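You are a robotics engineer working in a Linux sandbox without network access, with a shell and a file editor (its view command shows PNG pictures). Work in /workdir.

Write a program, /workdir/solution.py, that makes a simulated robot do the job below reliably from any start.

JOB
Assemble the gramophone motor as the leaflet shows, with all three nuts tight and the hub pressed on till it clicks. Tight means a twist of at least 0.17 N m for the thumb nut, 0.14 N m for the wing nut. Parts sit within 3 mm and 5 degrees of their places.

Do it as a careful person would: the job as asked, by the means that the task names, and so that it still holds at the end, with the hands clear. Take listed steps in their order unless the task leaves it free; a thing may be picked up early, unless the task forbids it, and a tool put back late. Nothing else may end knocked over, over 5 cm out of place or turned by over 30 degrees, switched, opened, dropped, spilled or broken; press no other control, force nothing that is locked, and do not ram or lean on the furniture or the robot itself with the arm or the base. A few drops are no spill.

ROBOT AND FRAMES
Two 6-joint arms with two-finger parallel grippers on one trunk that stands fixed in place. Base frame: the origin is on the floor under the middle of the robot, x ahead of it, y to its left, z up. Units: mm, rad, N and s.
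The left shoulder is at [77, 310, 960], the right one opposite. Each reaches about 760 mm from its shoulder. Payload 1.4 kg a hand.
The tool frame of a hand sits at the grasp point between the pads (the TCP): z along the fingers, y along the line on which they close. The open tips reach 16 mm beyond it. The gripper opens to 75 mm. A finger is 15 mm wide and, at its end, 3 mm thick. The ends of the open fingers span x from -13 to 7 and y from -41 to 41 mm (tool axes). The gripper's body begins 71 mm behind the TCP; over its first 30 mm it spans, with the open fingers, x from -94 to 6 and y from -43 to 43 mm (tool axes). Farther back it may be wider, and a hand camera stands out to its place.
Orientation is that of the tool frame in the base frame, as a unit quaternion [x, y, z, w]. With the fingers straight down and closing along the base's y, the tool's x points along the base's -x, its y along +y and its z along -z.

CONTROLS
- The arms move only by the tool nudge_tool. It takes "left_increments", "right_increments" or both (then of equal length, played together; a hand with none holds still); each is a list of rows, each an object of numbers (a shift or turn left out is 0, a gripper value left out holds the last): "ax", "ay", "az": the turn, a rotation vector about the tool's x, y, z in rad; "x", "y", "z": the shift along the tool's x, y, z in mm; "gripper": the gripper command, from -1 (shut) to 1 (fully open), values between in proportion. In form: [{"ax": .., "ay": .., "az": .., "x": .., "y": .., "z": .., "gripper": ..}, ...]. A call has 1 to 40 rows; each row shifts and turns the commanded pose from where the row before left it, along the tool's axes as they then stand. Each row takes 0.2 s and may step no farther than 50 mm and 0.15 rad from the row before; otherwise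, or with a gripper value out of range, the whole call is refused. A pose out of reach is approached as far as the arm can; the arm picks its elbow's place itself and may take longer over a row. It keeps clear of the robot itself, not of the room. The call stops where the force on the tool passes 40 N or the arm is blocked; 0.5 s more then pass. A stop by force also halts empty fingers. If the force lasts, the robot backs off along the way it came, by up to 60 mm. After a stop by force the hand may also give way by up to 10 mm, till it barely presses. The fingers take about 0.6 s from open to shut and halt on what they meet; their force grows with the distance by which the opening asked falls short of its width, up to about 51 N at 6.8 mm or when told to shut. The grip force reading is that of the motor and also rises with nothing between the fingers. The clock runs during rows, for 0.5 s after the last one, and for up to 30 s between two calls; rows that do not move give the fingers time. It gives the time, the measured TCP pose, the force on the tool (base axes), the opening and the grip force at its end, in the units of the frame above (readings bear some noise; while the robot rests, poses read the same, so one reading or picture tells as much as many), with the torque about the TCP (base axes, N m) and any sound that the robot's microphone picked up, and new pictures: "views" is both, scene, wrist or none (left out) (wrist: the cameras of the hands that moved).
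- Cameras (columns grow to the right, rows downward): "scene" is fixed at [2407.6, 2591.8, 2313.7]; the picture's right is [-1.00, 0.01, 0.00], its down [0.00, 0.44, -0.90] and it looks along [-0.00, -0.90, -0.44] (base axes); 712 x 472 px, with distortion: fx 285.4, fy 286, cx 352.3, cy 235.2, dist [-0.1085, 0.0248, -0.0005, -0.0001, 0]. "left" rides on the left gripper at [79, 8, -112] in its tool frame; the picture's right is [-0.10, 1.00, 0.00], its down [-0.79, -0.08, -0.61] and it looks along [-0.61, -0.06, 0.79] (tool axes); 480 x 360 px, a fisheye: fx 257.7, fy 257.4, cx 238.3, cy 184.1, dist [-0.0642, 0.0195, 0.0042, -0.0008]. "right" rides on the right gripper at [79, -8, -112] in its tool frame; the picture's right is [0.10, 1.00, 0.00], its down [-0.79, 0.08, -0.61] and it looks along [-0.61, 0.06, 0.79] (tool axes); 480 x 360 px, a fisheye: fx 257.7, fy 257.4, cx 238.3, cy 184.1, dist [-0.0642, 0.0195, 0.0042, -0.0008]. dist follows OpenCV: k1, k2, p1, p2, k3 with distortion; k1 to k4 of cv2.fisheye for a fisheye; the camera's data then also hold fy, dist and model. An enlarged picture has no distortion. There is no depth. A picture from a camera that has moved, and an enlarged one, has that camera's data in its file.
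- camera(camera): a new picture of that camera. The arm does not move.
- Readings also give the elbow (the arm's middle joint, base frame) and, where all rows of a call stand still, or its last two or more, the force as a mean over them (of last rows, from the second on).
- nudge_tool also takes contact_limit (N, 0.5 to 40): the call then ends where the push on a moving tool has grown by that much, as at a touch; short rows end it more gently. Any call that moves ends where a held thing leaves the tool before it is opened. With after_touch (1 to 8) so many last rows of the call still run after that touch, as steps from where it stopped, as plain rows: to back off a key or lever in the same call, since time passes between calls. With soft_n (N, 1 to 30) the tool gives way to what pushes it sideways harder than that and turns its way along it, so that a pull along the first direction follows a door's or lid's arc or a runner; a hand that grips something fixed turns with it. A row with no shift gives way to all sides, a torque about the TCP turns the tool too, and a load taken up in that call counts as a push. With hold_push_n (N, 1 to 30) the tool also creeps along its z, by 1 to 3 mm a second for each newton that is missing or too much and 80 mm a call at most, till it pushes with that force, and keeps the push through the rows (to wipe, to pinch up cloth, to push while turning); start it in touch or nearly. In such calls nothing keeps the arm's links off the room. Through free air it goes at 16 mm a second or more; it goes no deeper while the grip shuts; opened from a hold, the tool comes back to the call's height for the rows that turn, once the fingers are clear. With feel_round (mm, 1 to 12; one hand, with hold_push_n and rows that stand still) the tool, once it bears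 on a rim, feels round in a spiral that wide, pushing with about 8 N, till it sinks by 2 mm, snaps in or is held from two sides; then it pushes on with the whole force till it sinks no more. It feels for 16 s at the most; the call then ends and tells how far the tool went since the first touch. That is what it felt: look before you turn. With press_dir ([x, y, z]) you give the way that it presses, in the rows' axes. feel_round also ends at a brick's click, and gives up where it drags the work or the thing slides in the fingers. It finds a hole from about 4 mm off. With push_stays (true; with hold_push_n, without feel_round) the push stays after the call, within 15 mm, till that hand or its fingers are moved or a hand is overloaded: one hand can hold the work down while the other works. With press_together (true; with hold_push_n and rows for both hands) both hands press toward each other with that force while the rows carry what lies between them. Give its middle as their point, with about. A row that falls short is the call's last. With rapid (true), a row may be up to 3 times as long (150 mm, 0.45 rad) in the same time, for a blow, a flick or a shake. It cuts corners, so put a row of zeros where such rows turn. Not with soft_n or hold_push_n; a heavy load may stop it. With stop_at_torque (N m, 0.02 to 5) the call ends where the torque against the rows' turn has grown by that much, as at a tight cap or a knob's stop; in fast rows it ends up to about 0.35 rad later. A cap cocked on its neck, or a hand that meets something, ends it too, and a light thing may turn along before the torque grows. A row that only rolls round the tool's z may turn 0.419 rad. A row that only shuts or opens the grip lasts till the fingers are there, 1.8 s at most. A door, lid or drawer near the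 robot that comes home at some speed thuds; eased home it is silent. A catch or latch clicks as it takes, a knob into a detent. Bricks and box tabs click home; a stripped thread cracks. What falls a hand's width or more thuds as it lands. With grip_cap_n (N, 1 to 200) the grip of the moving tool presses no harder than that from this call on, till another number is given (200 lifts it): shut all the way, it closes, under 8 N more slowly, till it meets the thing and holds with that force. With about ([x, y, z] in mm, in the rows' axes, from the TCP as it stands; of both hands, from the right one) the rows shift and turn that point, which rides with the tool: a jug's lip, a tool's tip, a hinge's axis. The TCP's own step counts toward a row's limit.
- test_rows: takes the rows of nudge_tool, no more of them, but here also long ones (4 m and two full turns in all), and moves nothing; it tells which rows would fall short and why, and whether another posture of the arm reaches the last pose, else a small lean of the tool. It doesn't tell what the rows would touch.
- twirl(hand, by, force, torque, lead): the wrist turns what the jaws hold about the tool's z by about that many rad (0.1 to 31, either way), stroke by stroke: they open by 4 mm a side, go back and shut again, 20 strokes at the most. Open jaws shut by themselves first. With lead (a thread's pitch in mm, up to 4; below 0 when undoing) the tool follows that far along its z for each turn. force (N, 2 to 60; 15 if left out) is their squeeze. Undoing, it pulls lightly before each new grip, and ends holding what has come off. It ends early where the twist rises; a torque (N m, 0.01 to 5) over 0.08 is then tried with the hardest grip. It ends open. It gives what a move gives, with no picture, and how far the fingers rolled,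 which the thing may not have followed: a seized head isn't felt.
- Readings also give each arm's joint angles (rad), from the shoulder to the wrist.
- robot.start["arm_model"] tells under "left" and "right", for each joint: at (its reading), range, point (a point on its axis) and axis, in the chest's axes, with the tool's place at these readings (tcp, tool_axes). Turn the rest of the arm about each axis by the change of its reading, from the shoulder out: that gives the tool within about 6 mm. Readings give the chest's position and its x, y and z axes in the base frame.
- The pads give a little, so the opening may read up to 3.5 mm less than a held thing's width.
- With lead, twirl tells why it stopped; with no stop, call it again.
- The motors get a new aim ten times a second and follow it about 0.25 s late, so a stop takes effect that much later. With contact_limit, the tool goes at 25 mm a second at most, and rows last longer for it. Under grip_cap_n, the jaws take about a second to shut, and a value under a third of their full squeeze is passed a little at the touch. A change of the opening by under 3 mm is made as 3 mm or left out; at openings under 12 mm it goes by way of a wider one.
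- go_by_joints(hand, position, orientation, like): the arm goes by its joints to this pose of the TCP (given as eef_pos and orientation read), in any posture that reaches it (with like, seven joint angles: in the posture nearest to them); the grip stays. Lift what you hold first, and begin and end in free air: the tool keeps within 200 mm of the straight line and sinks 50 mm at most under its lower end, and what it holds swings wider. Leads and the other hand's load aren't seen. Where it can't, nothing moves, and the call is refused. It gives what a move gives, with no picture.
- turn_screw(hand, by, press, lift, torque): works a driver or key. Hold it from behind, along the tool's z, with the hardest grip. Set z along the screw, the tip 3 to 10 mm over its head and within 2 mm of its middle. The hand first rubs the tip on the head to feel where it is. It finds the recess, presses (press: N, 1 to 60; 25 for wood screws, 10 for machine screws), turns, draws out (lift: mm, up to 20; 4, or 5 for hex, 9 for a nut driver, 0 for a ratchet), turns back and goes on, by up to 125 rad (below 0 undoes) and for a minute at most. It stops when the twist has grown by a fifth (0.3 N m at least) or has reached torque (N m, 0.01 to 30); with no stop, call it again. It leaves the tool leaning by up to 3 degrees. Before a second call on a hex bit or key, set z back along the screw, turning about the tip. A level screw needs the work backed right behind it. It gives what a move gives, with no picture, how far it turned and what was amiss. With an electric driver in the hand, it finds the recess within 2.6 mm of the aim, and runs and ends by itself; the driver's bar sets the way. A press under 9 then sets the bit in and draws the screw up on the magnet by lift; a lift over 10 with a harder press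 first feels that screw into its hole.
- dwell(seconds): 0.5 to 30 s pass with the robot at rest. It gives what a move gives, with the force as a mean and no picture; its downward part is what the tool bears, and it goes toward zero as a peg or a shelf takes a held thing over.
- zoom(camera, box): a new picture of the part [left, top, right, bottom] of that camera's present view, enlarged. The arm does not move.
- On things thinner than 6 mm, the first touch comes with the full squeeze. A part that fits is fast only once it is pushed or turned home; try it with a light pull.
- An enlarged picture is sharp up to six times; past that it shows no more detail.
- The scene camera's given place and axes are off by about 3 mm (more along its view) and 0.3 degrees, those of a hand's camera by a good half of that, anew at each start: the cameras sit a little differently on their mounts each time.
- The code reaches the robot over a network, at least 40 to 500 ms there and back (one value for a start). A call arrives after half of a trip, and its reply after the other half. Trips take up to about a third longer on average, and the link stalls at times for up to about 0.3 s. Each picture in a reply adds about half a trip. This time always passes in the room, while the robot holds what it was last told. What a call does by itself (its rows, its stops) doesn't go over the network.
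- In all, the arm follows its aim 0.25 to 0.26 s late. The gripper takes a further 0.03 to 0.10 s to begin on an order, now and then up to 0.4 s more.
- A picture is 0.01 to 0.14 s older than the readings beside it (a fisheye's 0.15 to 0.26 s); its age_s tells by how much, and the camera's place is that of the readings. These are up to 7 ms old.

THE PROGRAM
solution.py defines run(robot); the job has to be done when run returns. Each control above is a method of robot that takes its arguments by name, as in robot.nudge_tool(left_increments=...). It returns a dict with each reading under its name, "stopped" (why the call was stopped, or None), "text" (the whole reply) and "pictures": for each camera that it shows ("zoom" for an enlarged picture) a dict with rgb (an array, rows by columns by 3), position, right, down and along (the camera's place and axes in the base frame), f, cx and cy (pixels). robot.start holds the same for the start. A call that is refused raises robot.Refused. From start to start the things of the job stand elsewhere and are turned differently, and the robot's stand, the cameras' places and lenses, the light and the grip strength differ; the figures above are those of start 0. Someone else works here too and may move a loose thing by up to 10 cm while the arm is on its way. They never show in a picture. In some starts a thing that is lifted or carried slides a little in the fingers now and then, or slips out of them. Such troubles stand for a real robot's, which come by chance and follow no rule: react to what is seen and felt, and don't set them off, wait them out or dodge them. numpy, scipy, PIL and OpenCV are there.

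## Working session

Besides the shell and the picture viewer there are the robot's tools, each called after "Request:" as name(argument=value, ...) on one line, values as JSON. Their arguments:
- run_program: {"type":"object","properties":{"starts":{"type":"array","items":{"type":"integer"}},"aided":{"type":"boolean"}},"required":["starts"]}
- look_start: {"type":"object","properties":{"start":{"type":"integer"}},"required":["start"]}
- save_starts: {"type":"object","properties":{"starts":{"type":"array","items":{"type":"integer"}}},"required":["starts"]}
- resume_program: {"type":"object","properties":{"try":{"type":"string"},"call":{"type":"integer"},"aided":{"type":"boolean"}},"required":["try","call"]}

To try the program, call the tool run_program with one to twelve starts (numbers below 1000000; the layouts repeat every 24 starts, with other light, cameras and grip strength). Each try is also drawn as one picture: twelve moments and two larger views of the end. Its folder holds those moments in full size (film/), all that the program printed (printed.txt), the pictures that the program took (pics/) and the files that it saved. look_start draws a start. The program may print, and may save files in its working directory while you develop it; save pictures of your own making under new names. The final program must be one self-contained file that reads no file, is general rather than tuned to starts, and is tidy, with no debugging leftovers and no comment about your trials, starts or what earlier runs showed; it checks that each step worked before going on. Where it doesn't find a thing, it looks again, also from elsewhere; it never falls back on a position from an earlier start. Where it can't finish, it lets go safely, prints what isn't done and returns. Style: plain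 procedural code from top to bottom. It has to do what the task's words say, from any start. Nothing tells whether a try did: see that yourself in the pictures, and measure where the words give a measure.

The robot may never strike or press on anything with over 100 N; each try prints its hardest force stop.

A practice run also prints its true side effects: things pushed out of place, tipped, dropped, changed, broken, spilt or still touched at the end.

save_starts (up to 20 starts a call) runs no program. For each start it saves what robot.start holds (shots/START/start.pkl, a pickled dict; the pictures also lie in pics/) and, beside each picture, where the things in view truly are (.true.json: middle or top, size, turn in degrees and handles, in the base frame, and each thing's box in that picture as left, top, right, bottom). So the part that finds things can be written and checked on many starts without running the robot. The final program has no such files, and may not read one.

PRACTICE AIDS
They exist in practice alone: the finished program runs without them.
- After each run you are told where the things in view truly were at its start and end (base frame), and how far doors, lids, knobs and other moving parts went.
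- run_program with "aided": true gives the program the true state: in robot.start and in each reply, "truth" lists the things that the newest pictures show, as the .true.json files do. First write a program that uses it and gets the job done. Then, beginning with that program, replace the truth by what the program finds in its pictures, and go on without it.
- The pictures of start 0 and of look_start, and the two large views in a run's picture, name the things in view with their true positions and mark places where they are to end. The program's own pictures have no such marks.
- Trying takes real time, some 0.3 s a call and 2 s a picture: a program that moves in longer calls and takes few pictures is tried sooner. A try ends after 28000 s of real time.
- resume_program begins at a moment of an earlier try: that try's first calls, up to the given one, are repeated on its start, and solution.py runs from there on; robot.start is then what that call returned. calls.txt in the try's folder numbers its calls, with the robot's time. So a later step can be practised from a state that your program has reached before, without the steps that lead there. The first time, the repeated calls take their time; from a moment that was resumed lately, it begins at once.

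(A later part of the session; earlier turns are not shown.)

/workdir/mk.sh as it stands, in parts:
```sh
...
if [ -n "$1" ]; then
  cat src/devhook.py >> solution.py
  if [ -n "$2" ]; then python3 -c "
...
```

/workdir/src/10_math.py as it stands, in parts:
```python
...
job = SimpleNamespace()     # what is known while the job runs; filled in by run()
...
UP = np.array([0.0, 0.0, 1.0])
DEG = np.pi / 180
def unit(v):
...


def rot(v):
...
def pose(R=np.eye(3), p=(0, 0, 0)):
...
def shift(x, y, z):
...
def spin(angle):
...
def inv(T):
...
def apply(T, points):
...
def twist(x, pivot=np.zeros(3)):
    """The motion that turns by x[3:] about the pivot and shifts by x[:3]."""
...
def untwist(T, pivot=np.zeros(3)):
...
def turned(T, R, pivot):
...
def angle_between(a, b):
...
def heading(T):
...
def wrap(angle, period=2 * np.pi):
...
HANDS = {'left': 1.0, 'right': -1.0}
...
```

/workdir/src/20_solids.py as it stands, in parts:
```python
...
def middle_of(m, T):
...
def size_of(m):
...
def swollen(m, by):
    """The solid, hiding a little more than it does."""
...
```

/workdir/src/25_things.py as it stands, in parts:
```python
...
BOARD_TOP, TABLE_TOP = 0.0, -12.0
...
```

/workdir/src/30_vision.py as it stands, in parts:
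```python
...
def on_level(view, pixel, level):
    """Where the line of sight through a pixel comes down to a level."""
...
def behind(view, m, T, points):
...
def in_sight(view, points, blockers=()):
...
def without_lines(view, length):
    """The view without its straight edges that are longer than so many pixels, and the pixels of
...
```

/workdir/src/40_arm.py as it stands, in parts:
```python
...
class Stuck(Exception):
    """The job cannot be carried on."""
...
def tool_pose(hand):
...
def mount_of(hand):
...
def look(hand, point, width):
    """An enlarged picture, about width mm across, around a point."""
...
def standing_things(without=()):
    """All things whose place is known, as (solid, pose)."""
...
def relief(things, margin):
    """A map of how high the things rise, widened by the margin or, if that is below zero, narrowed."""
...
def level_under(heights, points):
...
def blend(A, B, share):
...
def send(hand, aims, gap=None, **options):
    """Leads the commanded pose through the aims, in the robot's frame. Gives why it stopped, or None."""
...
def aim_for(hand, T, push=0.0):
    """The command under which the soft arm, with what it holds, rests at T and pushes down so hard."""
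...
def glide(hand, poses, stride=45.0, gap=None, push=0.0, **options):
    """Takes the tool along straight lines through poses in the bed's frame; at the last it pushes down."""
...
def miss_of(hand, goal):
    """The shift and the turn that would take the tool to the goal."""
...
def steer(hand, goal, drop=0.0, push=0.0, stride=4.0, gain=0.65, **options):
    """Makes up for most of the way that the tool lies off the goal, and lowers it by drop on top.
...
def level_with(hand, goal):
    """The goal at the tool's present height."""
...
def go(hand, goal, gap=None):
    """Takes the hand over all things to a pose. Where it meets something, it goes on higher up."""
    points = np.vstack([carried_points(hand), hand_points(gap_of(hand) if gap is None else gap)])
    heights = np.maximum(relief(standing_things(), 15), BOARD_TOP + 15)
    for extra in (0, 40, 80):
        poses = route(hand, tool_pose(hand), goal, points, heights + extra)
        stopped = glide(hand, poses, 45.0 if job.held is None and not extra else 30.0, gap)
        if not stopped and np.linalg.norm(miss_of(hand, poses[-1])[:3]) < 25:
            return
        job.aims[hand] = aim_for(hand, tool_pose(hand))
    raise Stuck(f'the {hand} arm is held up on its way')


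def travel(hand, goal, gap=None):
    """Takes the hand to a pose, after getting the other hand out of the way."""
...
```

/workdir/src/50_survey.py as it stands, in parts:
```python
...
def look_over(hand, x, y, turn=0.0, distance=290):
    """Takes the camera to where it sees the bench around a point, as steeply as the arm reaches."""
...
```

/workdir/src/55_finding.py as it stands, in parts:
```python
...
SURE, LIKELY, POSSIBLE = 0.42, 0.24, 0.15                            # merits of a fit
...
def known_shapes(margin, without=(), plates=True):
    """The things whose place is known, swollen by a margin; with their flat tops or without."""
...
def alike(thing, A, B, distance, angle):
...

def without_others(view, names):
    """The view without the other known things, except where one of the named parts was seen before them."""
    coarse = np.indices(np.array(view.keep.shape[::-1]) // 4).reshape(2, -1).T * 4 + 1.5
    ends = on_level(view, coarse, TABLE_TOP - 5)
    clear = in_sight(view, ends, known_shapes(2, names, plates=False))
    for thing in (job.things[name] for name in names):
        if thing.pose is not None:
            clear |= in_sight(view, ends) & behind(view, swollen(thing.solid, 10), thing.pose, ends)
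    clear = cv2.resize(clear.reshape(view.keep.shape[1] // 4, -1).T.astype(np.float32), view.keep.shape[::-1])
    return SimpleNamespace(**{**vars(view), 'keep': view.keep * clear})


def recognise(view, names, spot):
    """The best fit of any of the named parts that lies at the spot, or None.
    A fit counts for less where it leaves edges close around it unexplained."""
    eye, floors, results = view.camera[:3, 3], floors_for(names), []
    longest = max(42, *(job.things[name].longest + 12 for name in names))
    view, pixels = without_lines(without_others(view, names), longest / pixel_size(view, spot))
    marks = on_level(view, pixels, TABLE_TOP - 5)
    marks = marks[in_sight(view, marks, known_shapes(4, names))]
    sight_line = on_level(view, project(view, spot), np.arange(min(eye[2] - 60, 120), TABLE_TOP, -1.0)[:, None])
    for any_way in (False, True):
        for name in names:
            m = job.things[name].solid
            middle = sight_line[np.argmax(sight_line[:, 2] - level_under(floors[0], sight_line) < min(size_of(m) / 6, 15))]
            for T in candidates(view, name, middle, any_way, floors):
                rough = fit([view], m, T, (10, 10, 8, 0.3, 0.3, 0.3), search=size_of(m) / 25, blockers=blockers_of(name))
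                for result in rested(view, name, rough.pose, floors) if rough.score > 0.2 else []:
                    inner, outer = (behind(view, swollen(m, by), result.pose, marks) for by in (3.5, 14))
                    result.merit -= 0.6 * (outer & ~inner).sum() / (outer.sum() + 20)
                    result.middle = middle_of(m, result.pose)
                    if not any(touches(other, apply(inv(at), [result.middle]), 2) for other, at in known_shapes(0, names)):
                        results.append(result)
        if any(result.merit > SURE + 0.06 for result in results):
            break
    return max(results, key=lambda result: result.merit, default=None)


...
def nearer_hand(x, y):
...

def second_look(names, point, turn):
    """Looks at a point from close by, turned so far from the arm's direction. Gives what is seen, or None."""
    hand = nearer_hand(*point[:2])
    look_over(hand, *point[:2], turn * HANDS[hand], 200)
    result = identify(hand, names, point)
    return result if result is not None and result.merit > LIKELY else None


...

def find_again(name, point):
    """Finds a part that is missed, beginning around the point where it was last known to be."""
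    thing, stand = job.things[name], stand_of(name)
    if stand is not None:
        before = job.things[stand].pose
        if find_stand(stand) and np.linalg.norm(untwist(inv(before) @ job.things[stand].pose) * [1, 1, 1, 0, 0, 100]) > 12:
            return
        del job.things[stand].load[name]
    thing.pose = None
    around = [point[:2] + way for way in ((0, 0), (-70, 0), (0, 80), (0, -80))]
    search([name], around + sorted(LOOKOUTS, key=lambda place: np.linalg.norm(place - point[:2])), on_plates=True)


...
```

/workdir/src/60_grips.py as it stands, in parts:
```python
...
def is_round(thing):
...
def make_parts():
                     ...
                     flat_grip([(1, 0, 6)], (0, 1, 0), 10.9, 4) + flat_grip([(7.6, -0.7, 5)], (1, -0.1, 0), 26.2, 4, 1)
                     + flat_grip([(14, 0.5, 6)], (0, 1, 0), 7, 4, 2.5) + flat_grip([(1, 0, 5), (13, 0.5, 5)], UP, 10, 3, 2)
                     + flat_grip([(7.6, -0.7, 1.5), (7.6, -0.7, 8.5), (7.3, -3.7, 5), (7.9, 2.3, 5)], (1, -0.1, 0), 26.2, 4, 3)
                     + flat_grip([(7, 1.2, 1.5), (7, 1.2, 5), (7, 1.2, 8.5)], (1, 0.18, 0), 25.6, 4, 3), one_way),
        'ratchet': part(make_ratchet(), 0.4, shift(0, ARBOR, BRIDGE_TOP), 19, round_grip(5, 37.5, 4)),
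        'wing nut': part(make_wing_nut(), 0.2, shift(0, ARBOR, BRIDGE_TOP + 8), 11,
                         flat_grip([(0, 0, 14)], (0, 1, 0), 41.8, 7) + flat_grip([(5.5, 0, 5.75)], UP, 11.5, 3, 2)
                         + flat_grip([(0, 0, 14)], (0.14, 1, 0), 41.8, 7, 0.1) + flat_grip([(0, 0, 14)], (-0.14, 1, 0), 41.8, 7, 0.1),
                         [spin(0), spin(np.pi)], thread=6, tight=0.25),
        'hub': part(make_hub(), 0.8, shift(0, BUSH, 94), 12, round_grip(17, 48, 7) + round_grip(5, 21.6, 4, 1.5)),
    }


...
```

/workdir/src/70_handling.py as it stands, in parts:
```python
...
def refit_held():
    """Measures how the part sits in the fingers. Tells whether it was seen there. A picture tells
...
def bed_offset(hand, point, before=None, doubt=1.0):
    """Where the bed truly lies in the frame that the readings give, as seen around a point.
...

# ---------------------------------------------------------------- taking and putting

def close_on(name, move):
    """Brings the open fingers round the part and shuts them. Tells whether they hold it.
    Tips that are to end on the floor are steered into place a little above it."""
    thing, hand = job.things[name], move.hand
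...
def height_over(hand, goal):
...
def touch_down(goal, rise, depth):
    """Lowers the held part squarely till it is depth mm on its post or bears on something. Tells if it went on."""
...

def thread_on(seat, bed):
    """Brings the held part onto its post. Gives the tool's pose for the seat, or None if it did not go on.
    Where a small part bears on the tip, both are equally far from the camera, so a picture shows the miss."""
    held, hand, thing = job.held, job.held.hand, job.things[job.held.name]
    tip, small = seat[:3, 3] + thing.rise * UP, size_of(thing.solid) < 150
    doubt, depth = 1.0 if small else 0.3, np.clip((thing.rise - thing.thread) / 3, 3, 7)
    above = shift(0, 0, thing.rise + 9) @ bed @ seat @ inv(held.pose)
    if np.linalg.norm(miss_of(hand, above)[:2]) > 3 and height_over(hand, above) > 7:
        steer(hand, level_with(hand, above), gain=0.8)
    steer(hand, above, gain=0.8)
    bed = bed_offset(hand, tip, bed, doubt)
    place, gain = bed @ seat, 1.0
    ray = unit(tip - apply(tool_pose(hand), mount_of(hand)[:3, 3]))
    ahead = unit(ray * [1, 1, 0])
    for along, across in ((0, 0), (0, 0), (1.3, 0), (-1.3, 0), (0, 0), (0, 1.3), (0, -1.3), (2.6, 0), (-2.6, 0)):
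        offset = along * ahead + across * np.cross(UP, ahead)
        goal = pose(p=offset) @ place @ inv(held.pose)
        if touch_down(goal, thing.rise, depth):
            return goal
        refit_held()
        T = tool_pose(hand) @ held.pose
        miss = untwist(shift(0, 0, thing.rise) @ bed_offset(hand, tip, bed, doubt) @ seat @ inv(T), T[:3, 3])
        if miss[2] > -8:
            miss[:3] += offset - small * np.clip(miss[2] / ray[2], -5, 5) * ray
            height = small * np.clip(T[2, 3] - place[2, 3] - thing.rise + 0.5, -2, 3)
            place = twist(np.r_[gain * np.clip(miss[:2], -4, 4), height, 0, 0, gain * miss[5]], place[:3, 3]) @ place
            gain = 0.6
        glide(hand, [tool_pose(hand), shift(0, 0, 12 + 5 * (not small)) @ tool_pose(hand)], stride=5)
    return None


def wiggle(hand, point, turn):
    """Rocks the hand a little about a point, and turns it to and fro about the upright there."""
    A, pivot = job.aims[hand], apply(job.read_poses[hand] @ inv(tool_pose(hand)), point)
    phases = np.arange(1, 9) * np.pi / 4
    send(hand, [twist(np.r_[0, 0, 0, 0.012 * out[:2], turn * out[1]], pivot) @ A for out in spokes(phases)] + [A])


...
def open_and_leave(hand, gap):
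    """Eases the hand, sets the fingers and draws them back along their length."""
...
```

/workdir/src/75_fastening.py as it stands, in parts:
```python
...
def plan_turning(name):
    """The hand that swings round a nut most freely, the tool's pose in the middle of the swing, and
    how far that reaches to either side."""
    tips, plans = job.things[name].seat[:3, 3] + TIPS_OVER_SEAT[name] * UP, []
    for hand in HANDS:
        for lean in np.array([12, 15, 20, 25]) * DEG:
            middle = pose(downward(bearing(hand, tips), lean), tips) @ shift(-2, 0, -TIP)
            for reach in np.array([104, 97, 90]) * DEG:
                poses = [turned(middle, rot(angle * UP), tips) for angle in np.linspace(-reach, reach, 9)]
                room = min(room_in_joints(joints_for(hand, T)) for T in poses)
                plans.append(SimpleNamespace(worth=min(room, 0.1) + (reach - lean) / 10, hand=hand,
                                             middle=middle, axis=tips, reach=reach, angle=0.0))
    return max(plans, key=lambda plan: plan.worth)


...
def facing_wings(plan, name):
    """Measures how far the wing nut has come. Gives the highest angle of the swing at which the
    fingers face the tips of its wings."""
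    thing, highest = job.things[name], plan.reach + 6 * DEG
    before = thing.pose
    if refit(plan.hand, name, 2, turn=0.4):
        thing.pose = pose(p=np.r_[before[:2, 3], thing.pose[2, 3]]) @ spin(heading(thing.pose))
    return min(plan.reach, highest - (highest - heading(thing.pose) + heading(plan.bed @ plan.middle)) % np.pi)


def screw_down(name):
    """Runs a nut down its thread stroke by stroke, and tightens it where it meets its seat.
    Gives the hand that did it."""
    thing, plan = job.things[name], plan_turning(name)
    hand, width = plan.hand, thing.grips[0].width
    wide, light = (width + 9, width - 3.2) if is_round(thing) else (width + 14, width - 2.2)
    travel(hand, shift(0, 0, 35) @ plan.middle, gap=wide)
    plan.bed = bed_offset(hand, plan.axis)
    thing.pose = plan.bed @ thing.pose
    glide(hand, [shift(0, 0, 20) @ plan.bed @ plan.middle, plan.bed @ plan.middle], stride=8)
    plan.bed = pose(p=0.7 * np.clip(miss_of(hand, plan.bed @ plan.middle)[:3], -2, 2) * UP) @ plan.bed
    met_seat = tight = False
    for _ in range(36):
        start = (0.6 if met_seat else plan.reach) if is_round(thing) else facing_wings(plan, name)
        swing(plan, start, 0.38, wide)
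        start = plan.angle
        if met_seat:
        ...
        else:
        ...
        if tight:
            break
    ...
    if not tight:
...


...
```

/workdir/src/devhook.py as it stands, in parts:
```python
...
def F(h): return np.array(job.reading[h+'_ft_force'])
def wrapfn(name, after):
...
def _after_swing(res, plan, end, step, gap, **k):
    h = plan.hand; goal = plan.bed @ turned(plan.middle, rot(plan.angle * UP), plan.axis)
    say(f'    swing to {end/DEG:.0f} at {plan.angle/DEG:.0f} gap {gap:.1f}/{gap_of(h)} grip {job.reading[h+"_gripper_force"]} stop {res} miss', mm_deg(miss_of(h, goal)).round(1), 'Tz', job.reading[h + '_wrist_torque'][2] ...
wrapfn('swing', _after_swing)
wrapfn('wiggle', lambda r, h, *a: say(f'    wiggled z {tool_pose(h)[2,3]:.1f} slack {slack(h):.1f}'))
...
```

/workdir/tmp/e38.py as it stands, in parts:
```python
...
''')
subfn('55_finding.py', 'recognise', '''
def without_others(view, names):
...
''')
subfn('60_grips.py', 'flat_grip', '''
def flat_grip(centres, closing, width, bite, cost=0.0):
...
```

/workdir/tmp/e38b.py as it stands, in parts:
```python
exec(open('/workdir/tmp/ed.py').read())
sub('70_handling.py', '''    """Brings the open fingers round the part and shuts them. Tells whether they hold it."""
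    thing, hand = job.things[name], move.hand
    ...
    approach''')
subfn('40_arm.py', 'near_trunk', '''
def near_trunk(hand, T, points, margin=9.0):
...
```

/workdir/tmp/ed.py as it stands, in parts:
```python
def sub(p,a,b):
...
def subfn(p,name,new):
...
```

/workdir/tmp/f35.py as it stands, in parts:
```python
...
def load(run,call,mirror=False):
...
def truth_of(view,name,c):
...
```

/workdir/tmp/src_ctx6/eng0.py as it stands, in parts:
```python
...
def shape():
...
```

```bash
cd /workdir; cat tmp/ed.py; cat tmp/f35.py; cat src/50_survey.py
```

```text
def sub(p,a,b):
    p='/workdir/src/'+p; s=open(p).read(); assert s.count(a)==1,(p,s.count(a),a); open(p,'w').write(s.replace(a,b))
def subfn(p,name,new):
    import re
    p='/workdir/src/'+p; s=open(p).read()
    m=re.search(r'^def '+name+r'\(.*?(?=\n\n\n|\n*\Z)',s,re.S|re.M); assert m,name
    open(p,'w').write(s[:m.start()]+new.strip('\n')+s[m.end():])
exec(open('/workdir/tmp/dev.py').read())
import re
TRUE_NAMES = {'barrel': 'spring barrel', 'spindle': 'turntable spindle', 'brake': 'speed brake', 'left pillar': 'pillar', 'right pillar': 'pillar', 'bridge': 'motor bridge',
              'left thumb nut': 'thumb nut', 'right thumb nut': 'thumb nut', 'ratchet': 'ratchet wheel', 'hub': 'turntable hub'}
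_L={}
def log(run):
    if run not in _L: _L[run]=pickle.load(open(f'/workdir/runs/{run}/log.pkl','rb'))['pics']
    return _L[run]
def origin(run):
    for p in log(run):
        for t in p['truth'] or []:
            if t['name']=='motor bed': return np.array([t['centre'][0],t['centre'][1],752.])
def base_things():
    parts, stands = make_parts(), make_stands()
    job.parts, job.stands, job.things = list(parts), list(stands), {**parts, **stands}
    for name, m in (('bed', make_bed()), ('board', make_board()), ('unexplored', make_unexplored())):
        job.things[name] = SimpleNamespace(solid=m, pose=np.eye(4), fixed=name == 'bed')
    job.unex=job.things['unexplored']
base_things()
def load(run,call,mirror=False):
    i,p=[(i,p) for i,p in enumerate(log(run)) if p['call']==call][0]
    fn=sorted([x for x in glob.glob(f'/workdir/runs/{run}/pics/*.png') if '/000_' not in x],key=lambda x:int(x.split('/')[-1].split('_')[0]))[i]
    job.things['unexplored']=job.unex
    for n in list(job.things):
        if n in p['poses']: job.things[n].pose,job.things[n].fixed=p['poses'][n]
        else: del job.things[n]
    if p['wide']:
        import json
        raw=cv2.imread(fn)[:,:,::-1]
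        j=json.load(open(fn[:-3]+'json'))
        job.lenses={p['hand']:j}
        f, centre = 330.0, (560.0, 300.0)
        u, v = np.meshgrid(np.arange(1120.0), np.arange(520.0))
        source = fisheye_pixels(p['hand'], np.dstack([u - centre[0], v - centre[1], np.full(u.shape, f)]))
        rgb = cv2.remap(np.ascontiguousarray(raw), source.astype(np.float32), None, cv2.INTER_CUBIC, borderMode=cv2.BORDER_REPLICATE)
    else: rgb=np.ascontiguousarray(cv2.imread(fn)[:,:,::-1])
    view=make_view(rgb,p['f'],p['centre'],p['camera']); view.tool=p['tool']; view.hand=p['hand']
    view.blockers=[(make_hand(p['gap']),view.tool)]
    if p['wide']:
        fm=source-(239.5,179.5); view.keep*=(abs(fm)<(238,178)).all(2)&(np.linalg.norm(fm,axis=2)<262)
    view.truth=p['truth']; view.O=origin(run)
    return view
def truth_of(view,name,c):
    ts=[t for t in view.truth or [] if t['name']==TRUE_NAMES.get(name,name)]
    if not ts: return 'unseen'
    t=min(ts,key=lambda t:np.linalg.norm(t['centre']-view.O-c))
    return f"d {(t['centre']-view.O-c).round(0)} yaw {t['yaw']} tilt {t['tilt']}"
def ids(run):
    out=[]
    for l in open(f'/workdir/runs/{run}/printed.txt'):
        m=re.match(r'\[(\d+) .*identify (left|right) .*?\[\s*([-\d. ]+)\] -> (.*)',l)
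        if m: out.append((int(m[1]),np.array(m[3].split(),float),m[4].strip()))
    return out
# ---------------------------------------------------------------- getting to know the bench

def assembly():
    """The bed with what has been built on it."""
    return joined([(thing.solid, thing.pose) for thing in job.things.values() if thing.fixed])


def best_fit(views, m, poses, spread, **options):
    return max((fit(views, m, T, spread, **options) for T in poses), key=lambda result: result.score)


def fit_fingers(hand):
    """Finds how the camera sits on the hand, from where it sees the open fingers."""
    view = in_tool_frame(look(hand, apply(tool_pose(hand), (0, 0, -4)), 135))
    view.blockers = []
    outlines, eye = make_finger_outlines(gap_of(hand)), view.camera[:3, 3]
    result = fit([view], outlines, sweep(view, outlines, [np.eye(4)], 7, 0.5)[0], (2, 2, 2, 0.003, 0.003, 0.003),
                 pivot=eye, search=1.5, prior=np.eye(4))
    if result.score > 0.5:
        job.mounts[hand] = inv(result.pose) @ job.mounts[hand]
    return result.score > 0.5


def sight_bed(hand, doubt):
    """Looks at the bed from where the hand is; doubt is how many mm it may seem to be off."""
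    bed, middle = assembly(), np.array([0.0, 0.0, 30.0])
    view = look(hand, middle, 270 + doubt)
    eye, turn = view.camera[:3, 3], doubt / 400
    guesses = [twist(np.r_[unit(middle - eye) * depth, 0, 0, yaw], middle)
               for depth in np.linspace(-1, 1, 3) * doubt / 3 for yaw in np.linspace(-turn, turn, 5)]
    result = best_fit([view], bed, sweep(view, bed, guesses, doubt + 3, 1.2)[:3], (20, 20, 20, 0.1, 0.1, 0.1),
                      pivot=middle, search=2.5)
    result = fit([view], bed, result.pose, (20, 20, 20, 0.1, 0.1, 0.1), pivot=middle, search=1.5)
    if result.score > 0.45:
        note_sight(view, result, rounds=3)
    return result.score > 0.45


def find_bed(hand):
    """Looks over the bench from one place after another till the bed is seen."""
    bed, side = assembly(), HANDS[hand]
    for x, y, yaw in ((380, 90, -0.3), (360, -10, -0.5), (380, 220, 0), (300, 90, 0), (420, 130, -1.2)):
        glide(hand, [job.bases[hand] @ pose(downward(yaw * side, 0.15), (x, y * side, 990))], gap=FULL_GAP)
        view = wide_look(hand)
        ahead = view.tool[:3, 3] * [1, 1, 0] + [60, 0, 0]
        guesses = [pose(p=ahead + [0, across, height]) @ spin(yaw)
                   for across in (-130, 0, 130) for height in (-20, 0, 20) for yaw in np.arange(-16, 17, 4) * DEG]
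        found = [sweep(view, bed, guesses[i:i + 27], 130, 2.0)[:3] for i in (0, 27, 54)]
        result = best_fit([view], bed, sum(found, []), (20, 20, 20, 0.08, 0.08, 0.08), search=5)
        if result.score > 0.35:
            before = list(job.sights), job.errors
            note_sight(view, result, rounds=4)
            if sight_bed(hand, 12) and fit_fingers(hand):
                return
            job.sights, job.errors = before
            update_estimate(0)
    raise Stuck('the motor bed was not found')


def viewpoint(hand, target, yaw, lean, distance):
    """The pose from which the camera sees the target, distance mm away and just short of the fingertips."""
    R = downward(yaw, lean)
    mount = mount_of(hand)
    return pose(R, target - R @ (mount[:3, 3] + distance * unit([0, 0, 45] - mount[:3, 3])))


def look_from(hand, goal):
    """Takes the empty hand to a pose, or to one as near as it reaches that is well over all things."""
    room = clearance(relief(standing_things(), 15), apply(drawn_in(hand, goal), hand_points(FULL_GAP)))
    travel(hand, shift(0, 0, max(0, 20 - room)) @ goal, gap=FULL_GAP)


def look_over(hand, x, y, turn=0.0, distance=290):
    """Takes the camera to where it sees the bench around a point, as steeply as the arm reaches."""
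    point = np.array([x, y, BOARD_TOP])
    goals = [viewpoint(hand, point, bearing(hand, point) + turn, lean, distance) for lean in np.arange(-15, 46, 5) * DEG]
    look_from(hand, next((goal for goal in goals if room_in_joints(joints_for(hand, goal)) > 0.03), goals[-1]))


def bearing(hand, point):
    x, y, _ = point - apply(job.bases[hand], shoulder(hand))
    return np.arctan2(y, x)


def calibrate(hand):
    """Looks at the bed with the wrist turned many ways, to learn the arm's errors."""
    for other in HANDS:
        if other != hand:
            park(other)
    find_bed(hand)
    middle, side, seen = np.array([0.0, 0.0, 30.0]), HANDS[hand], 0
    for turn, lean, distance, doubt in ((50, 20, 330, 40), (90, 10, 320, 30), (45, 45, 300, 20), (0, 0, 310, 15),
                                        (-10, 40, 280, 12), (-55, 25, 290, 12), (-90, 15, 300, 12)):
        look_from(hand, viewpoint(hand, middle, bearing(hand, middle) + turn * side * DEG, lean * DEG, distance))
        seen += sight_bed(hand, doubt)
    if seen < 4:
        raise Stuck(f'the {hand} camera does not show the bed well enough')
```

```bash
cd /workdir; cat > tmp/e1.py <<'E'
exec(open('/workdir/tmp/ed.py').read())
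subfn('55_finding.py','without_others','''
def without_others(view, names, stray):
    """The view without the other known things, except within stray mm of where a named part was last seen."""
    coarse = np.indices(np.array(view.keep.shape[::-1]) // 4).reshape(2, -1).T * 4 + 1.5
    ends = on_level(view, coarse, TABLE_TOP - 5)
    clear = in_sight(view, ends, known_shapes(2, names, plates=False))
    for thing in (job.things[name] for name in names):
        if thing.pose is not None:
            clear |= in_sight(view, ends) & behind(view, swollen(thing.solid, stray), thing.pose, ends)
    clear = cv2.resize(clear.reshape(view.keep.shape[1] // 4, -1).T.astype(np.float32), view.keep.shape[::-1])
    return SimpleNamespace(**{**vars(view), 'keep': view.keep * clear})
''')
sub('55_finding.py','def recognise(view, names, spot):','def recognise(view, names, spot, stray=10):')
sub('55_finding.py','without_lines(without_others(view, names), longest','without_lines(without_others(view, names, stray), longest')
subfn('55_finding.py','identify','''
def identify(hand, names, spot, stray=10):
    """Looks closely at a spot. Gives the fit of the named part that may lie there, or None."""
    view = look(hand, spot, max(size_of(job.things[name].solid) for name in names) + 25 + 2 * stray)
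    result = recognise(view, names, spot, stray)
    return result if result is not None and result.merit > POSSIBLE else None
''')
subfn('55_finding.py','second_look','''
def second_look(names, point, turn, stray=10):
    """Looks at a point from close by, turned so far from the arm's direction. Gives what is seen, or None."""
    hand = nearer_hand(*point[:2])
    look_over(hand, *point[:2], turn * HANDS[hand], 200, max(point[2] - 20, BOARD_TOP))
    result = identify(hand, names, point, stray)
    return result if result is not None and result.merit > LIKELY else None
''')
sub('50_survey.py','def look_over(hand, x, y, turn=0.0, distance=290):','def look_over(hand, x, y, turn=0.0, distance=290, level=BOARD_TOP):')
sub('50_survey.py','point = np.array([x, y, BOARD_TOP])','point = np.array([x, y, level])')
sub('55_finding.py','def find_again(name, point):','''def find_on_top(name, point):
    """Looks from two sides for a part that may have fallen onto the tall things under a point.
    Tells whether both looks show it in the same place."""
    thing, level = job.things[name], level_under(relief(standing_things([name]), 10), point)
    if level < BOARD_TOP + 30:
        return False
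    middle = np.r_[point[:2], min(point[2], level + 8)]
    thing.pose = pose(p=middle - middle_of(thing.solid, np.eye(4)))
    first = second_look([name], middle, 0, stray=30)
    second = first and second_look([name], first.middle, 0.6, stray=30)
    if second is None or not alike(thing, first.pose, second.pose, 10, 0.4):
        return False
    thing.pose = second.pose
    return True


def find_again(name, point):''')
sub('55_finding.py','''    thing.pose = None
    around = [''','''    if find_on_top(name, point):
        return
    thing.pose = None
    around = [''')
E
python3 tmp/e1.py; cat tmp/dev.py; cat > tmp/t39.py <<'E'
exec(open('/workdir/tmp/f35.py').read())
run,call,name=sys.argv[1],int(sys.argv[2]),sys.argv[3]
view=load(run,call); th=job.things[name]; middle=np.array(eval(sys.argv[4]),float)
th.pose=pose(p=middle - middle_of(th.solid, np.eye(4)))
t=time.time(); r=recognise(view,[name],middle,30); t=time.time()-t
print(f'{t:.0f}s', 'None' if r is None else f'{r.name} merit {r.merit:.2f} sc {r.score:.2f} {r.middle.round(0)} h {heading(r.pose)/DEG:.0f} t {angle_between(r.pose[:3,2],UP)/DEG:.0f} '+truth_of(view,r.name,r.middle))
E
OMP_NUM_THREADS=1 python3 tmp/t39.py 038_start72 464 "wing nut" "0,50,94"; python3 tmp/mont.py 038_start72 2 146 147
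```

```text
import sys,pickle,time,json,glob
for _f in sorted(glob.glob('/workdir/src/[1-8][0-9]_*.py')): exec(compile(open(_f).read(),_f,'exec'))
np.set_printoptions(precision=2,suppress=True,linewidth=200)
def cam_pose(p):
    u,_,vt=np.linalg.svd(np.array([p['right'],p['down'],p['along']],float).T); return pose(u@vt,p['position'])
def rpose(r,h): return pose(Rotation.from_quat(r[h+'_orientation']).as_matrix(),r[h+'_eef_pos'])
def pview(p,cam=None): return make_view(p['rgb'],p['f'],(p['cx'],p['cy']),cam_pose(p) if cam is None else cam)
def sheet(ims,cols,out,w=None):
    w=w or ims[0].shape[1]
    ims=[cv2.resize(np.ascontiguousarray(i),(w,w*i.shape[0]//i.shape[1]),interpolation=cv2.INTER_AREA) for i in ims]
    H=max(i.shape[0] for i in ims); ims=[np.vstack([i,np.zeros((H-i.shape[0],w,3),np.uint8)]) for i in ims]
    while len(ims)%cols: ims.append(np.zeros_like(ims[0]))
    cv2.imwrite(out,np.vstack([np.hstack(ims[i:i+cols]) for i in range(0,len(ims),cols)]))
def draw(view,items,k=2,text='',gamma=0.75,blockers=()):
    im=cv2.resize((255*(view.rgb[:,:,::-1]/255.)**gamma).astype(np.uint8),None,fx=k,fy=k,interpolation=cv2.INTER_CUBIC)
    for i,(m,T) in enumerate(items):
        e=outline(view,m,T,[o for j,o in enumerate(items) if j!=i]+list(blockers),spacing=4)
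        if not len(e): continue
        uv=in_picture(view,e,T)[0]; w=matches(view,e,T,1.3)[2]
        for p,ww in zip(uv,w): cv2.circle(im,tuple(np.round(((p+0.5)*k-0.5)*8).astype(int)),8,(0,255,0) if ww>0.3 else (255,0,255),-1,cv2.LINE_AA,3)
    im=np.ascontiguousarray(im[::-1,::-1]); cv2.putText(im,text,(5,30),0,1,(0,0,255),2); return im
def bundle(build,g,free,views,Ts,widths=(5,4,3,2,1.5,1.3,1.3),gs=1.0,spread=(3,3,3,.03,.03,.03),group=None,blockers=None,pivots=None):
    """geometry fit; Ts are poses per group"""
    global steps_along
    g=dict(g); g0=dict(g); group=group or list(range(len(views))); T0=list(Ts); Ts=list(Ts); nf=len(free); orig=steps_along
    for width in widths:
        rec=[]
        def record(L): rec.append(orig(L)); return rec[-1]
        steps_along=record; m=build(g); ms=[]
        for k in free:
            it=iter(rec); steps_along=lambda L: next(it); ms.append(build({**g,k:g[k]+0.01}))
        steps_along=orig
        m.edges[:,TOOTH]=np.arange(len(m.edges))
        H=np.zeros((nf+6*len(Ts),)*2); b=np.zeros(len(H)); sc=[]
        for i,v in enumerate(views):
            T=Ts[group[i]]; e=outline(v,m,T,blockers[i] if blockers else ())
            if len(e)<5: continue
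            idx=e[:,TOOTH].astype(int); slope,r,w=matches(v,e,T,width); sc.append(w.mean()); w=w*e[:,CREASE]/(width+.5)**2
            J=np.zeros((len(e),len(H))); radial=unit(e[:,POINT]-m.edges[idx,POINT])
            for j,mm in enumerate(ms):
                d=mm.edges[idx,POINT]-m.edges[idx,POINT]+radial*(abs(mm.edges[idx,LIMB])-abs(m.edges[idx,LIMB]))[:,None]
                J[:,j]=((d@T[:3,:3].T)*slope).sum(1)/0.01
            piv=T0[group[i]][:3,3] if pivots is None else pivots[group[i]]
            J[:,nf+6*group[i]:nf+6*group[i]+6]=np.c_[slope,np.cross(apply(T,e[:,POINT])-piv,slope)]
            H+=J.T@(J*w[:,None]); b+=J.T@(w*r)
        W=np.r_[np.full(nf,1/gs**2),np.tile(1/np.square(spread),len(Ts))]
        P=[T0[i][:3,3] if pivots is None else pivots[i] for i in range(len(Ts))]
        b-=W*np.concatenate([[g[k]-g0[k] for k in free]]+[untwist(T@inv(t0),p) for T,t0,p in zip(Ts,T0,P)])
        H+=np.diag(W); x=np.linalg.solve(H,b)
        for j,k in enumerate(free): g[k]+=x[j]
        Ts=[twist(x[nf+6*i:nf+6*i+6],P[i])@T for i,T in enumerate(Ts)]
    sd=np.sqrt(np.diag(np.linalg.inv(H)))
    print(' '.join(f'{k}={g[k]:.2f}({sd[j]:.2f})' for j,k in enumerate(free)),'score',np.round(np.mean(sc),2))
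    return g,Ts
def undist(p,f=600,c=(240,240),n=480):
    u,v=np.meshgrid(np.arange(n),np.arange(n)); P=np.stack([(u-c[0])/f,(v-c[1])/f,np.ones_like(u)],-1).reshape(1,-1,3)
    K=np.array([[p['f'],0,p['cx']],[0,p['fy'],p['cy']],[0,0,1]])
    uv=cv2.fisheye.projectPoints(P,np.zeros(3),np.zeros(3),K,np.array(p['dist'][:4],float))[0].reshape(n,n,2).astype(np.float32)
    return dict(p,rgb=cv2.remap(p['rgb'],uv,None,cv2.INTER_CUBIC),f=f,cx=c[0],cy=c[1])
1s wing nut merit 0.55 sc 0.60 [  6.  34. 106.] h -139 t 12 d [ 2. -2. -0.] yaw 132.0 tilt 12
```

View /workdir/tmp/m.jpg

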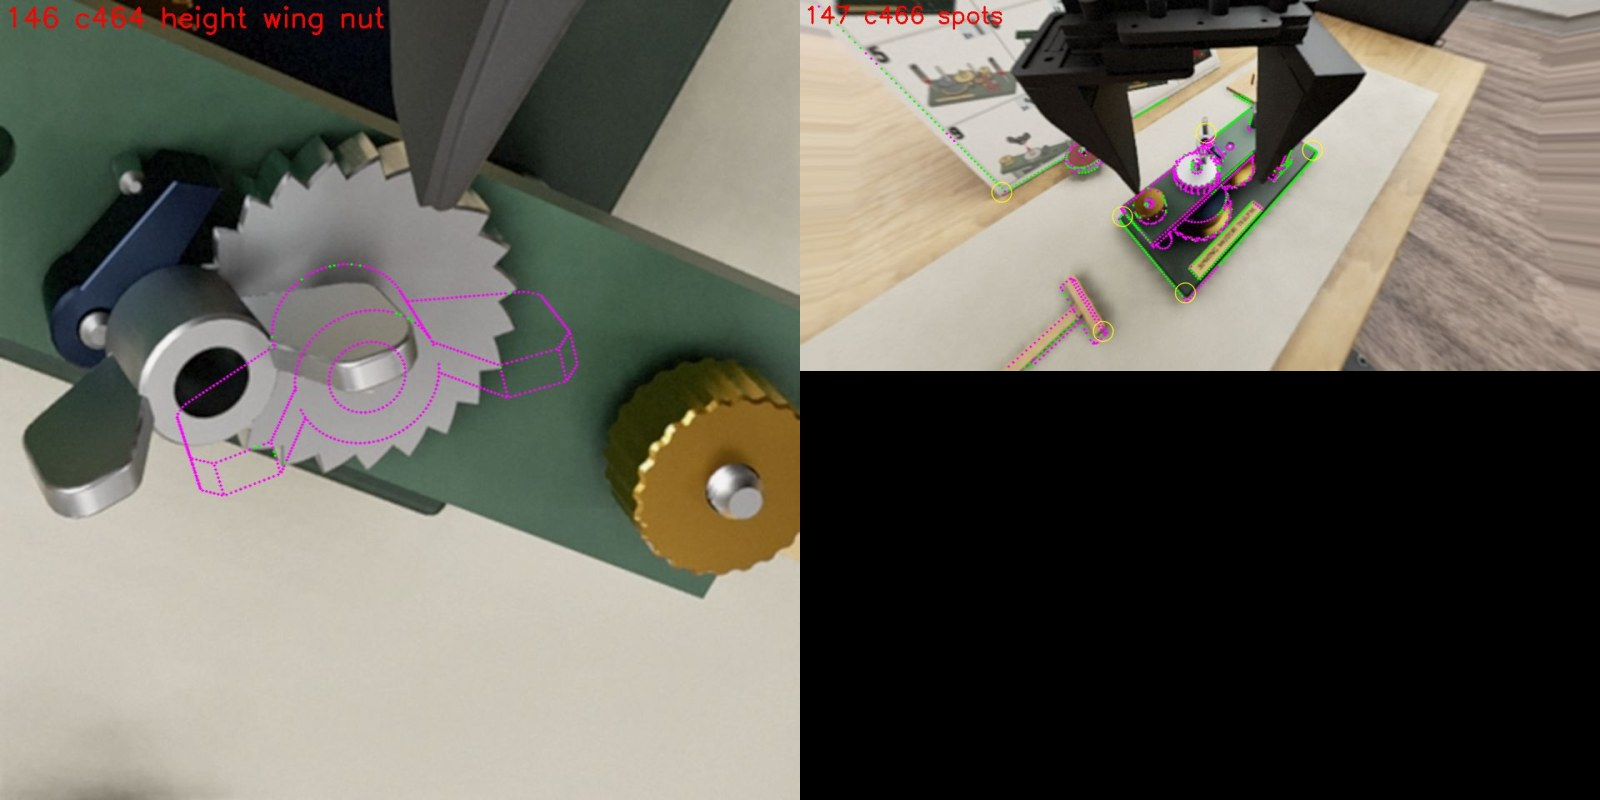

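```bash
cd /workdir; cat > tmp/e2.py <<'E'
exec(open('/workdir/tmp/ed.py').read())
sub('60_grips.py',"[spin(0), spin(np.pi)], thread=6, tight=0.25)","[spin(0), spin(np.pi)], thread=7.5, tight=0.25)")
subfn('70_handling.py','thread_on','''
def thread_on(seat, bed):
    """Brings the held part onto its post. Gives the tool's pose for the seat, or None if it did not go on.
    Where a small part bears on the tip, both are equally far from the camera, so a picture shows the miss.
    A nut that can sink too little to be sure by feel has to be seen on its thread as well."""
    held, hand, thing = job.held, job.held.hand, job.things[job.held.name]
    tip, small, play = seat[:3, 3] + thing.rise * UP, size_of(thing.solid) < 150, thing.rise - thing.thread
    doubt = 1.0 if small else 0.3
    above = shift(0, 0, thing.rise + 9) @ bed @ seat @ inv(held.pose)
    if np.linalg.norm(miss_of(hand, above)[:2]) > 3 and height_over(hand, above) > 7:
        steer(hand, level_with(hand, above), gain=0.8)
    steer(hand, above, gain=0.8)
    bed = bed_offset(hand, tip, bed, doubt)
    place, gain = bed @ seat, 1.0
    ray = unit(tip - apply(tool_pose(hand), mount_of(hand)[:3, 3]))
    ahead = unit(ray * [1, 1, 0])
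    for attempt, (along, across) in enumerate(FEELING_STEPS):
        offset = along * ahead + across * np.cross(UP, ahead)
        goal = pose(p=offset) @ place @ inv(held.pose)
        sunk = touch_down(goal, thing.rise, np.clip(play / 3, 3, 7))
        if sunk and play > 8:
            return goal
        refit_held()
        T, low = tool_pose(hand) @ held.pose, tool_pose(hand)
        miss = untwist(shift(0, 0, thing.rise) @ bed_offset(hand, tip, bed, doubt) @ seat @ inv(T), T[:3, 3])
        if sunk and np.linalg.norm(np.cross(miss[:3] - play * UP, ray)) < 1.2 + 0.15 * attempt:
            return goal
        if miss[2] > -8:
            miss[:3] += offset - small * np.clip(miss[2] * ray[2] / (ray[2] ** 2 + 0.04), -5, 5) * ray
            height = small * np.clip(T[2, 3] - place[2, 3] - thing.rise + 0.5, -2, 3)
            place = twist(np.r_[gain * np.clip(miss[:2], -4, 4), height, 0, 0, gain * miss[5]], place[:3, 3]) @ place
            gain = 0.6
        glide(hand, [low, shift(0, 0, 12 + 5 * (not small)) @ low], stride=5)
        if sunk and height_over(hand, low) < 3:
            return goal
    return None
''')
sub('70_handling.py','''# ---------------------------------------------------------------- taking and putting
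''','''# ---------------------------------------------------------------- taking and putting

FEELING_STEPS = (0, 0), (0, 0), (1.3, 0), (-1.3, 0), (0, 0), (0, 1.3), (0, -1.3), (2.6, 0), (-2.6, 0)

''')
sub('40_arm.py','''< 25:
            return
''','''< 25:
            job.aims[hand] = blend(job.aims[hand], aim_for(hand, tool_pose(hand)), 0.25)
            return
''')
sub('40_arm.py','''    """Takes the hand over all things to a pose. Where it meets something, it goes on higher up."""''',
'''    """Takes the hand over all things to a pose. Where it meets something, it goes on higher up.
    The reckoned command drifts over many rows, so it is drawn toward where the hand comes to rest."""''')
sub('75_fastening.py',"middle=middle, axis=tips, reach=reach, angle=0.0))","middle=middle, axis=tips, reach=reach, bed=np.eye(4)))")
subfn('75_fastening.py','swing','''
def swung_to(plan, angle):
    return plan.bed @ turned(plan.middle, rot(angle * UP), plan.axis)


def swing(plan, end, step, gap, **options):
    """Sets the fingers, then turns the hand about the nut's axis to an angle. Tells whether it stopped early."""
    angles = np.linspace(plan.angle, end, int(abs(end - plan.angle) / step) + 2)[1:]
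    aims = [aim_for(plan.hand, pose(p=plan.lead) @ swung_to(plan, angle)) for angle in angles]
    stopped = send(plan.hand, [job.aims[plan.hand]] + aims, gap, rapid=step > 0.15, **options)
    plan.angle = wrap(heading(tool_pose(plan.hand)) - heading(swung_to(plan, 0)))
    return bool(stopped)


def keep_centred(plan):
    """Leads the strokes to come by part of the way that the open hand lies off the nut's axis.
    Tells whether the fingers are still round the nut."""
    miss = miss_of(plan.hand, swung_to(plan, plan.angle))[:3]
    plan.lead = np.clip(plan.lead + 0.4 * np.clip(miss, -4, 4), -8, 8)
    return np.linalg.norm(miss) < 12
''')
sub('75_fastening.py',"heading(plan.bed @ plan.middle)) % np.pi)","heading(swung_to(plan, 0))) % np.pi)")
subfn('75_fastening.py','screw_down','''
def run_down(plan, name):
    """Runs a nut down its thread stroke by stroke, and tightens it where it meets its seat.
    Tells whether it came tight."""
    thing, hand = job.things[name], plan.hand
    width = thing.grips[0].width
    wide, light = (width + 9, width - 3.2) if is_round(thing) else (width + 14, width - 2.2)
    travel(hand, shift(0, 0, 35) @ plan.middle, gap=wide)
    before, plan.bed, plan.angle, plan.lead = plan.bed, bed_offset(hand, plan.axis), 0.0, np.zeros(3)
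    thing.pose = plan.bed @ inv(before) @ thing.pose
    glide(hand, [shift(0, 0, 20) @ swung_to(plan, 0), swung_to(plan, 0)], stride=8)
    met_seat = tight = False
    for _ in range(20 if keep_centred(plan) else 0):
        start = (0.6 if met_seat else plan.reach) if is_round(thing) else facing_wings(plan, name)
        swing(plan, start, 0.38, wide)
        if not keep_centred(plan):
            break
        start = plan.angle
        if met_seat:
            tight, met_seat = swing(plan, max(start - 1.2, -plan.reach), 0.06, 0, stop_at_torque=thing.tight), False
        else:
            met_seat = swing(plan, -plan.reach, 0.38, light, stop_at_torque=0.1)
        thing.pose = thing.pose @ spin(plan.angle - start)
        if tight:
            break
    open_and_leave(hand, wide)
    return tight


def screw_down(name):
    """Screws a nut tight, taking it afresh if need be. Gives the hand that did it."""
    plan = plan_turning(name)
    if not any(run_down(plan, name) for _ in range(3)):
        raise Stuck(f'the {name} does not come tight')
    return plan.hand
''')
sub('devhook.py',"goal = plan.bed @ turned(plan.middle, rot(plan.angle * UP), plan.axis)","goal = swung_to(plan, plan.angle)")
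sub('devhook.py',"""'Fz', F(h)[2])
wrapfn('swing'""","""'Fz', F(h)[2], 'lead', plan.lead.round(1))
wrapfn('swing'""")
E
python3 tmp/e2.py; ./mk.sh full; tmp/g 038_start77 150 310 "PLAN|RAKE|FIND|SLIP|took|drag|HEIGHT|STOP|HEARD" 190 | head -70
```

```text
2541 solution.py
[163] ov69 HEIGHT governor -0.0 score 0.60 [-0.4 -59.6 47. ] head 75 tilt 0 d [0. 1. 0.] yaw -15.0 tilt 0
[163] PLAN brake right cost 2.4 leans 25 25 from [33.4 -325.72 38.5 ] to SEAT
[170] took brake True gap 12.6 grip force 58.8
[171] STOPPED stopped in row 10 (right hand): the held thing left the tool
[174] FIND brake [-1.17 -112.41 152.15]
[178] AFTER SLIP brake False
[178] PLAN brake NONE [7.7 -204.1 17.6] head -41 tilt 94 d [2. 1. -2.] yaw 71.0 tilt 90
[180] PLAN brake NONE [10.3 -205.4 16.5] head 40 tilt 84 d [-0. 2. -0.] yaw 71.0 tilt 90
[180] RAKE brake [10.3 -205.4 16.5] head 40 tilt 84 d [-0. 2. -0.] yaw 71.0 tilt 90
[180] drag plan ('right', array([38.89, 38.89, 0. ]), np.float64(1.6464121120021364), array([0.68, 0.02, -0.73]), array([-0.73, -0.02, -0.68]))
[182] dragged [2.2 -203.8 17.6] head 12 tilt 89 d [8. 1. -2.] yaw 71.0 tilt 90
[182] PLAN brake NONE [2.2 -203.8 17.6] head 12 tilt 89 d [8. 1. -2.] yaw 71.0 tilt 90
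[184] PLAN brake NONE [10.3 -202.6 19. ] head -15 tilt 82 d [-0. -0. -3.] yaw 71.0 tilt 90
[184] RAKE brake [10.3 -202.6 19. ] head -15 tilt 82 d [-0. -0. -3.] yaw 71.0 tilt 90
[184] drag plan ('right', array([38.89, 38.89, 0. ]), np.float64(0.5257717088788737), array([0., 0., -1.]), array([-0.53, -0.85, 0. ]))
[186] dragged [11.3 -202.5 19.1] head -124 tilt 90 d [-1. -0. -3.] yaw 71.0 tilt 90
[186] PLAN brake NONE [11.3 -202.5 19.1] head -124 tilt 90 d [-1. -0. -3.] yaw 71.0 tilt 90
[188] PLAN brake NONE [9.3 -204.1 17.5] head -44 tilt 90 d [1. 1. -1.] yaw 71.0 tilt 90
[188] RAKE brake [9.3 -204.1 17.5] head -44 tilt 90 d [1. 1. -1.] yaw 71.0 tilt 90
[188] drag plan ('right', array([38.89, 38.89, 0. ]), np.float64(1.6453835566692103), array([0.68, 0.02, -0.73]), array([-0.73, -0.03, -0.68]))
[190] dragged [8.2 -235.2 51.7] head -14 tilt 164 d [2. 32. -36.] yaw 71.0 tilt 90
[190] PLAN brake right cost 10.7 leans 59 -21 from [8.23 -235.17 51.21] to [-73.5 -223.5 9.2] head -90 tilt 84 
[192] FIND brake [8.23 -235.17 51.21]
[196] took brake False gap 74.7 grip force 0.1
[196] PLAN brake NONE [8.2 -203.6 17.1] head -111 tilt 90 d [2. 1. -1.] yaw 71.0 tilt 90
[198] PLAN brake NONE [10. -203.7 16.6] head 45 tilt 85 d [0. 1. -1.] yaw 71.0 tilt 90
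[198] RAKE brake [10. -203.7 16.6] head 45 tilt 85 d [0. 1. -1.] yaw 71.0 tilt 90
[198] drag plan ('right', array([38.89, 38.89, 0. ]), np.float64(1.6463001769391936), array([0.68, 0.02, -0.73]), array([-0.73, -0.03, -0.68]))
[200] dragged [6.8 -203.1 17.4] head 11 tilt 89 d [3. 0. -1.] yaw 71.0 tilt 90
[200] PLAN brake NONE [6.8 -203.1 17.4] head 11 tilt 89 d [3. 0. -1.] yaw 71.0 tilt 90
[202] PLAN brake NONE [10.3 -202.8 19.1] head -16 tilt 82 d [-0. -0. -3.] yaw 71.0 tilt 90
[202] RAKE brake [10.3 -202.8 19.1] head -16 tilt 82 d [-0. -0. -3.] yaw 71.0 tilt 90
[202] drag plan ('right', array([38.89, 38.89, 0. ]), np.float64(0.5252426636766077), array([0., 0., -1.]), array([-0.53, -0.85, 0. ]))
[204] dragged [10.7 -202.4 17.8] head -35 tilt 91 d [-1. -1. -2.] yaw 71.0 tilt 90
[204] PLAN brake NONE [10.7 -202.4 17.8] head -35 tilt 91 d [-1. -1. -2.] yaw 71.0 tilt 90
[206] PLAN brake NONE [9.3 -206.1 17.7] head 56 tilt 88 d [1. 3. -2.] yaw 71.0 tilt 90
[206] RAKE brake [9.3 -206.1 17.7] head 56 tilt 88 d [1. 3. -2.] yaw 71.0 tilt 90
[206] drag plan ('right', array([38.89, 38.89, 0. ]), np.float64(1.2695001260128032), array([0.13, -0.32, -0.94]), array([-0.37, 0.87, -0.34]))
[208] dragged [54.2 -206.4 20.4] head -142 tilt 105 d [-44. 3. -4.] yaw 71.0 tilt 90
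[208] PLAN brake right cost 20.5 leans 0 2 from [54.22 -206.44 21.87] to [-99. 78. 13.6] head 60 tilt 103 
[210] took brake False gap 33.0 grip force 0.0
[210] PLAN brake NONE [12.3 -201.8 17.6] head -93 tilt 90 d [-2. -1. -2.] yaw 71.0 tilt 90
[212] PLAN brake NONE [5.1 -206.5 17.7] head 63 tilt 89 d [2. 1. -2.] yaw 71.0 tilt 90
[212] RAKE brake [5.1 -206.5 17.7] head 63 tilt 89 d [2. 1. -2.] yaw 71.0 tilt 90
[212] drag plan ('right', array([-38.89, -38.89, 0. ]), np.float64(0.41516973017510356), array([0., 0., -1.]), array([-0.39, 0.92, 0. ]))
[214] dragged [7.7 -204. 17.8] head -40 tilt 88 d [-1. -2. -2.] yaw 71.0 tilt 90
[214] PLAN brake NONE [7.7 -204. 17.8] head -40 tilt 88 d [-1. -2. -2.] yaw 71.0 tilt 90
[216] PLAN brake NONE [7.2 -204.4 16. ] head -26 tilt 83 d [-0. -2. -0.] yaw 71.0 tilt 90
[216] RAKE brake [7.2 -204.4 16. ] head -26 tilt 83 d [-0. -2. -0.] yaw 71.0 tilt 90
[216] drag plan ('right', array([-38.89, -38.89, 0. ]), np.float64(0.5343224523385061), array([0., 0., -1.]), array([0.03, -1. , 0. ]))
[227] dragged [-32.2 -246.9 16.7] head -68 tilt 89 d [18. 27. -2.] yaw 75.0 tilt 82
[227] PLAN brake right cost 8.4 leans 31 31 from [-32.25 -246.86 16.72] to [-73.5 -223.5 9.2] head -90 tilt 84 
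[229] took brake False gap 33.9 grip force 0.0
[229] PLAN brake right cost 20.4 leans 51 37 from [-11.94 -220.49 15.05] to [-99. 78. 10.2] head 90 tilt 93 
[231] took brake False gap 33.9 grip force 0.0
[231] PLAN brake NONE [27.4 -238.1 40.1] head -26 tilt 0 d [-41. 18. -25.] yaw 75.0 tilt 82
[233] PLAN brake NONE [26. -238.2 36.1] head 47 tilt 0 d [-40. 18. -21.] yaw 75.0 tilt 82
[233] RAKE brake [26. -238.2 36.1] head 47 tilt 0 d [-40. 18. -21.] yaw 75.0 tilt 82
[233] drag plan ('right', array([30., 0., 0.]), np.float64(0.6529882671064537), array([0., 0., -1.]), array([-0.41, -0.91, 0. ]))
[235] dragged [-9.3 -233.4 41.4] head 2 tilt 85 d [-5. 13. -26.] yaw 75.0 tilt 82
[235] PLAN brake right cost 10.4 leans 40 36 from [-9.3 -233.35 26.44] to [-73.5 -223.5 9.2] head -90 tilt 84 
[237] took brake False gap 33.9 grip force 0.2
[237] PLAN brake right cost 10.1 leans 41 36 from [-18.32 -218.73 16.63] to [-73.5 -223.5 9.2] head -90 tilt 84 
[248] took brake True gap 13.1 grip force 58.7
[255] PLAN brake right cost 3.8 leans -34 50 from [-73.5 -223.5 9.2] to SEAT
[257] took brake False gap 34.1 grip force 0.1
[257] PLAN brake right cost 11.3 leans 39 -55 from [-73.2 -220.74 10.23] to [-73.5 -223.5 30.5] head -90 tilt 0 
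[264] took brake True gap 13.1 grip force 58.6
[271] PLAN brake right cost 2.9 leans 25 25 from [-73.5 -223.5 30.5] to SEAT
[278] took brake True gap 13.1 grip force 58.8
```

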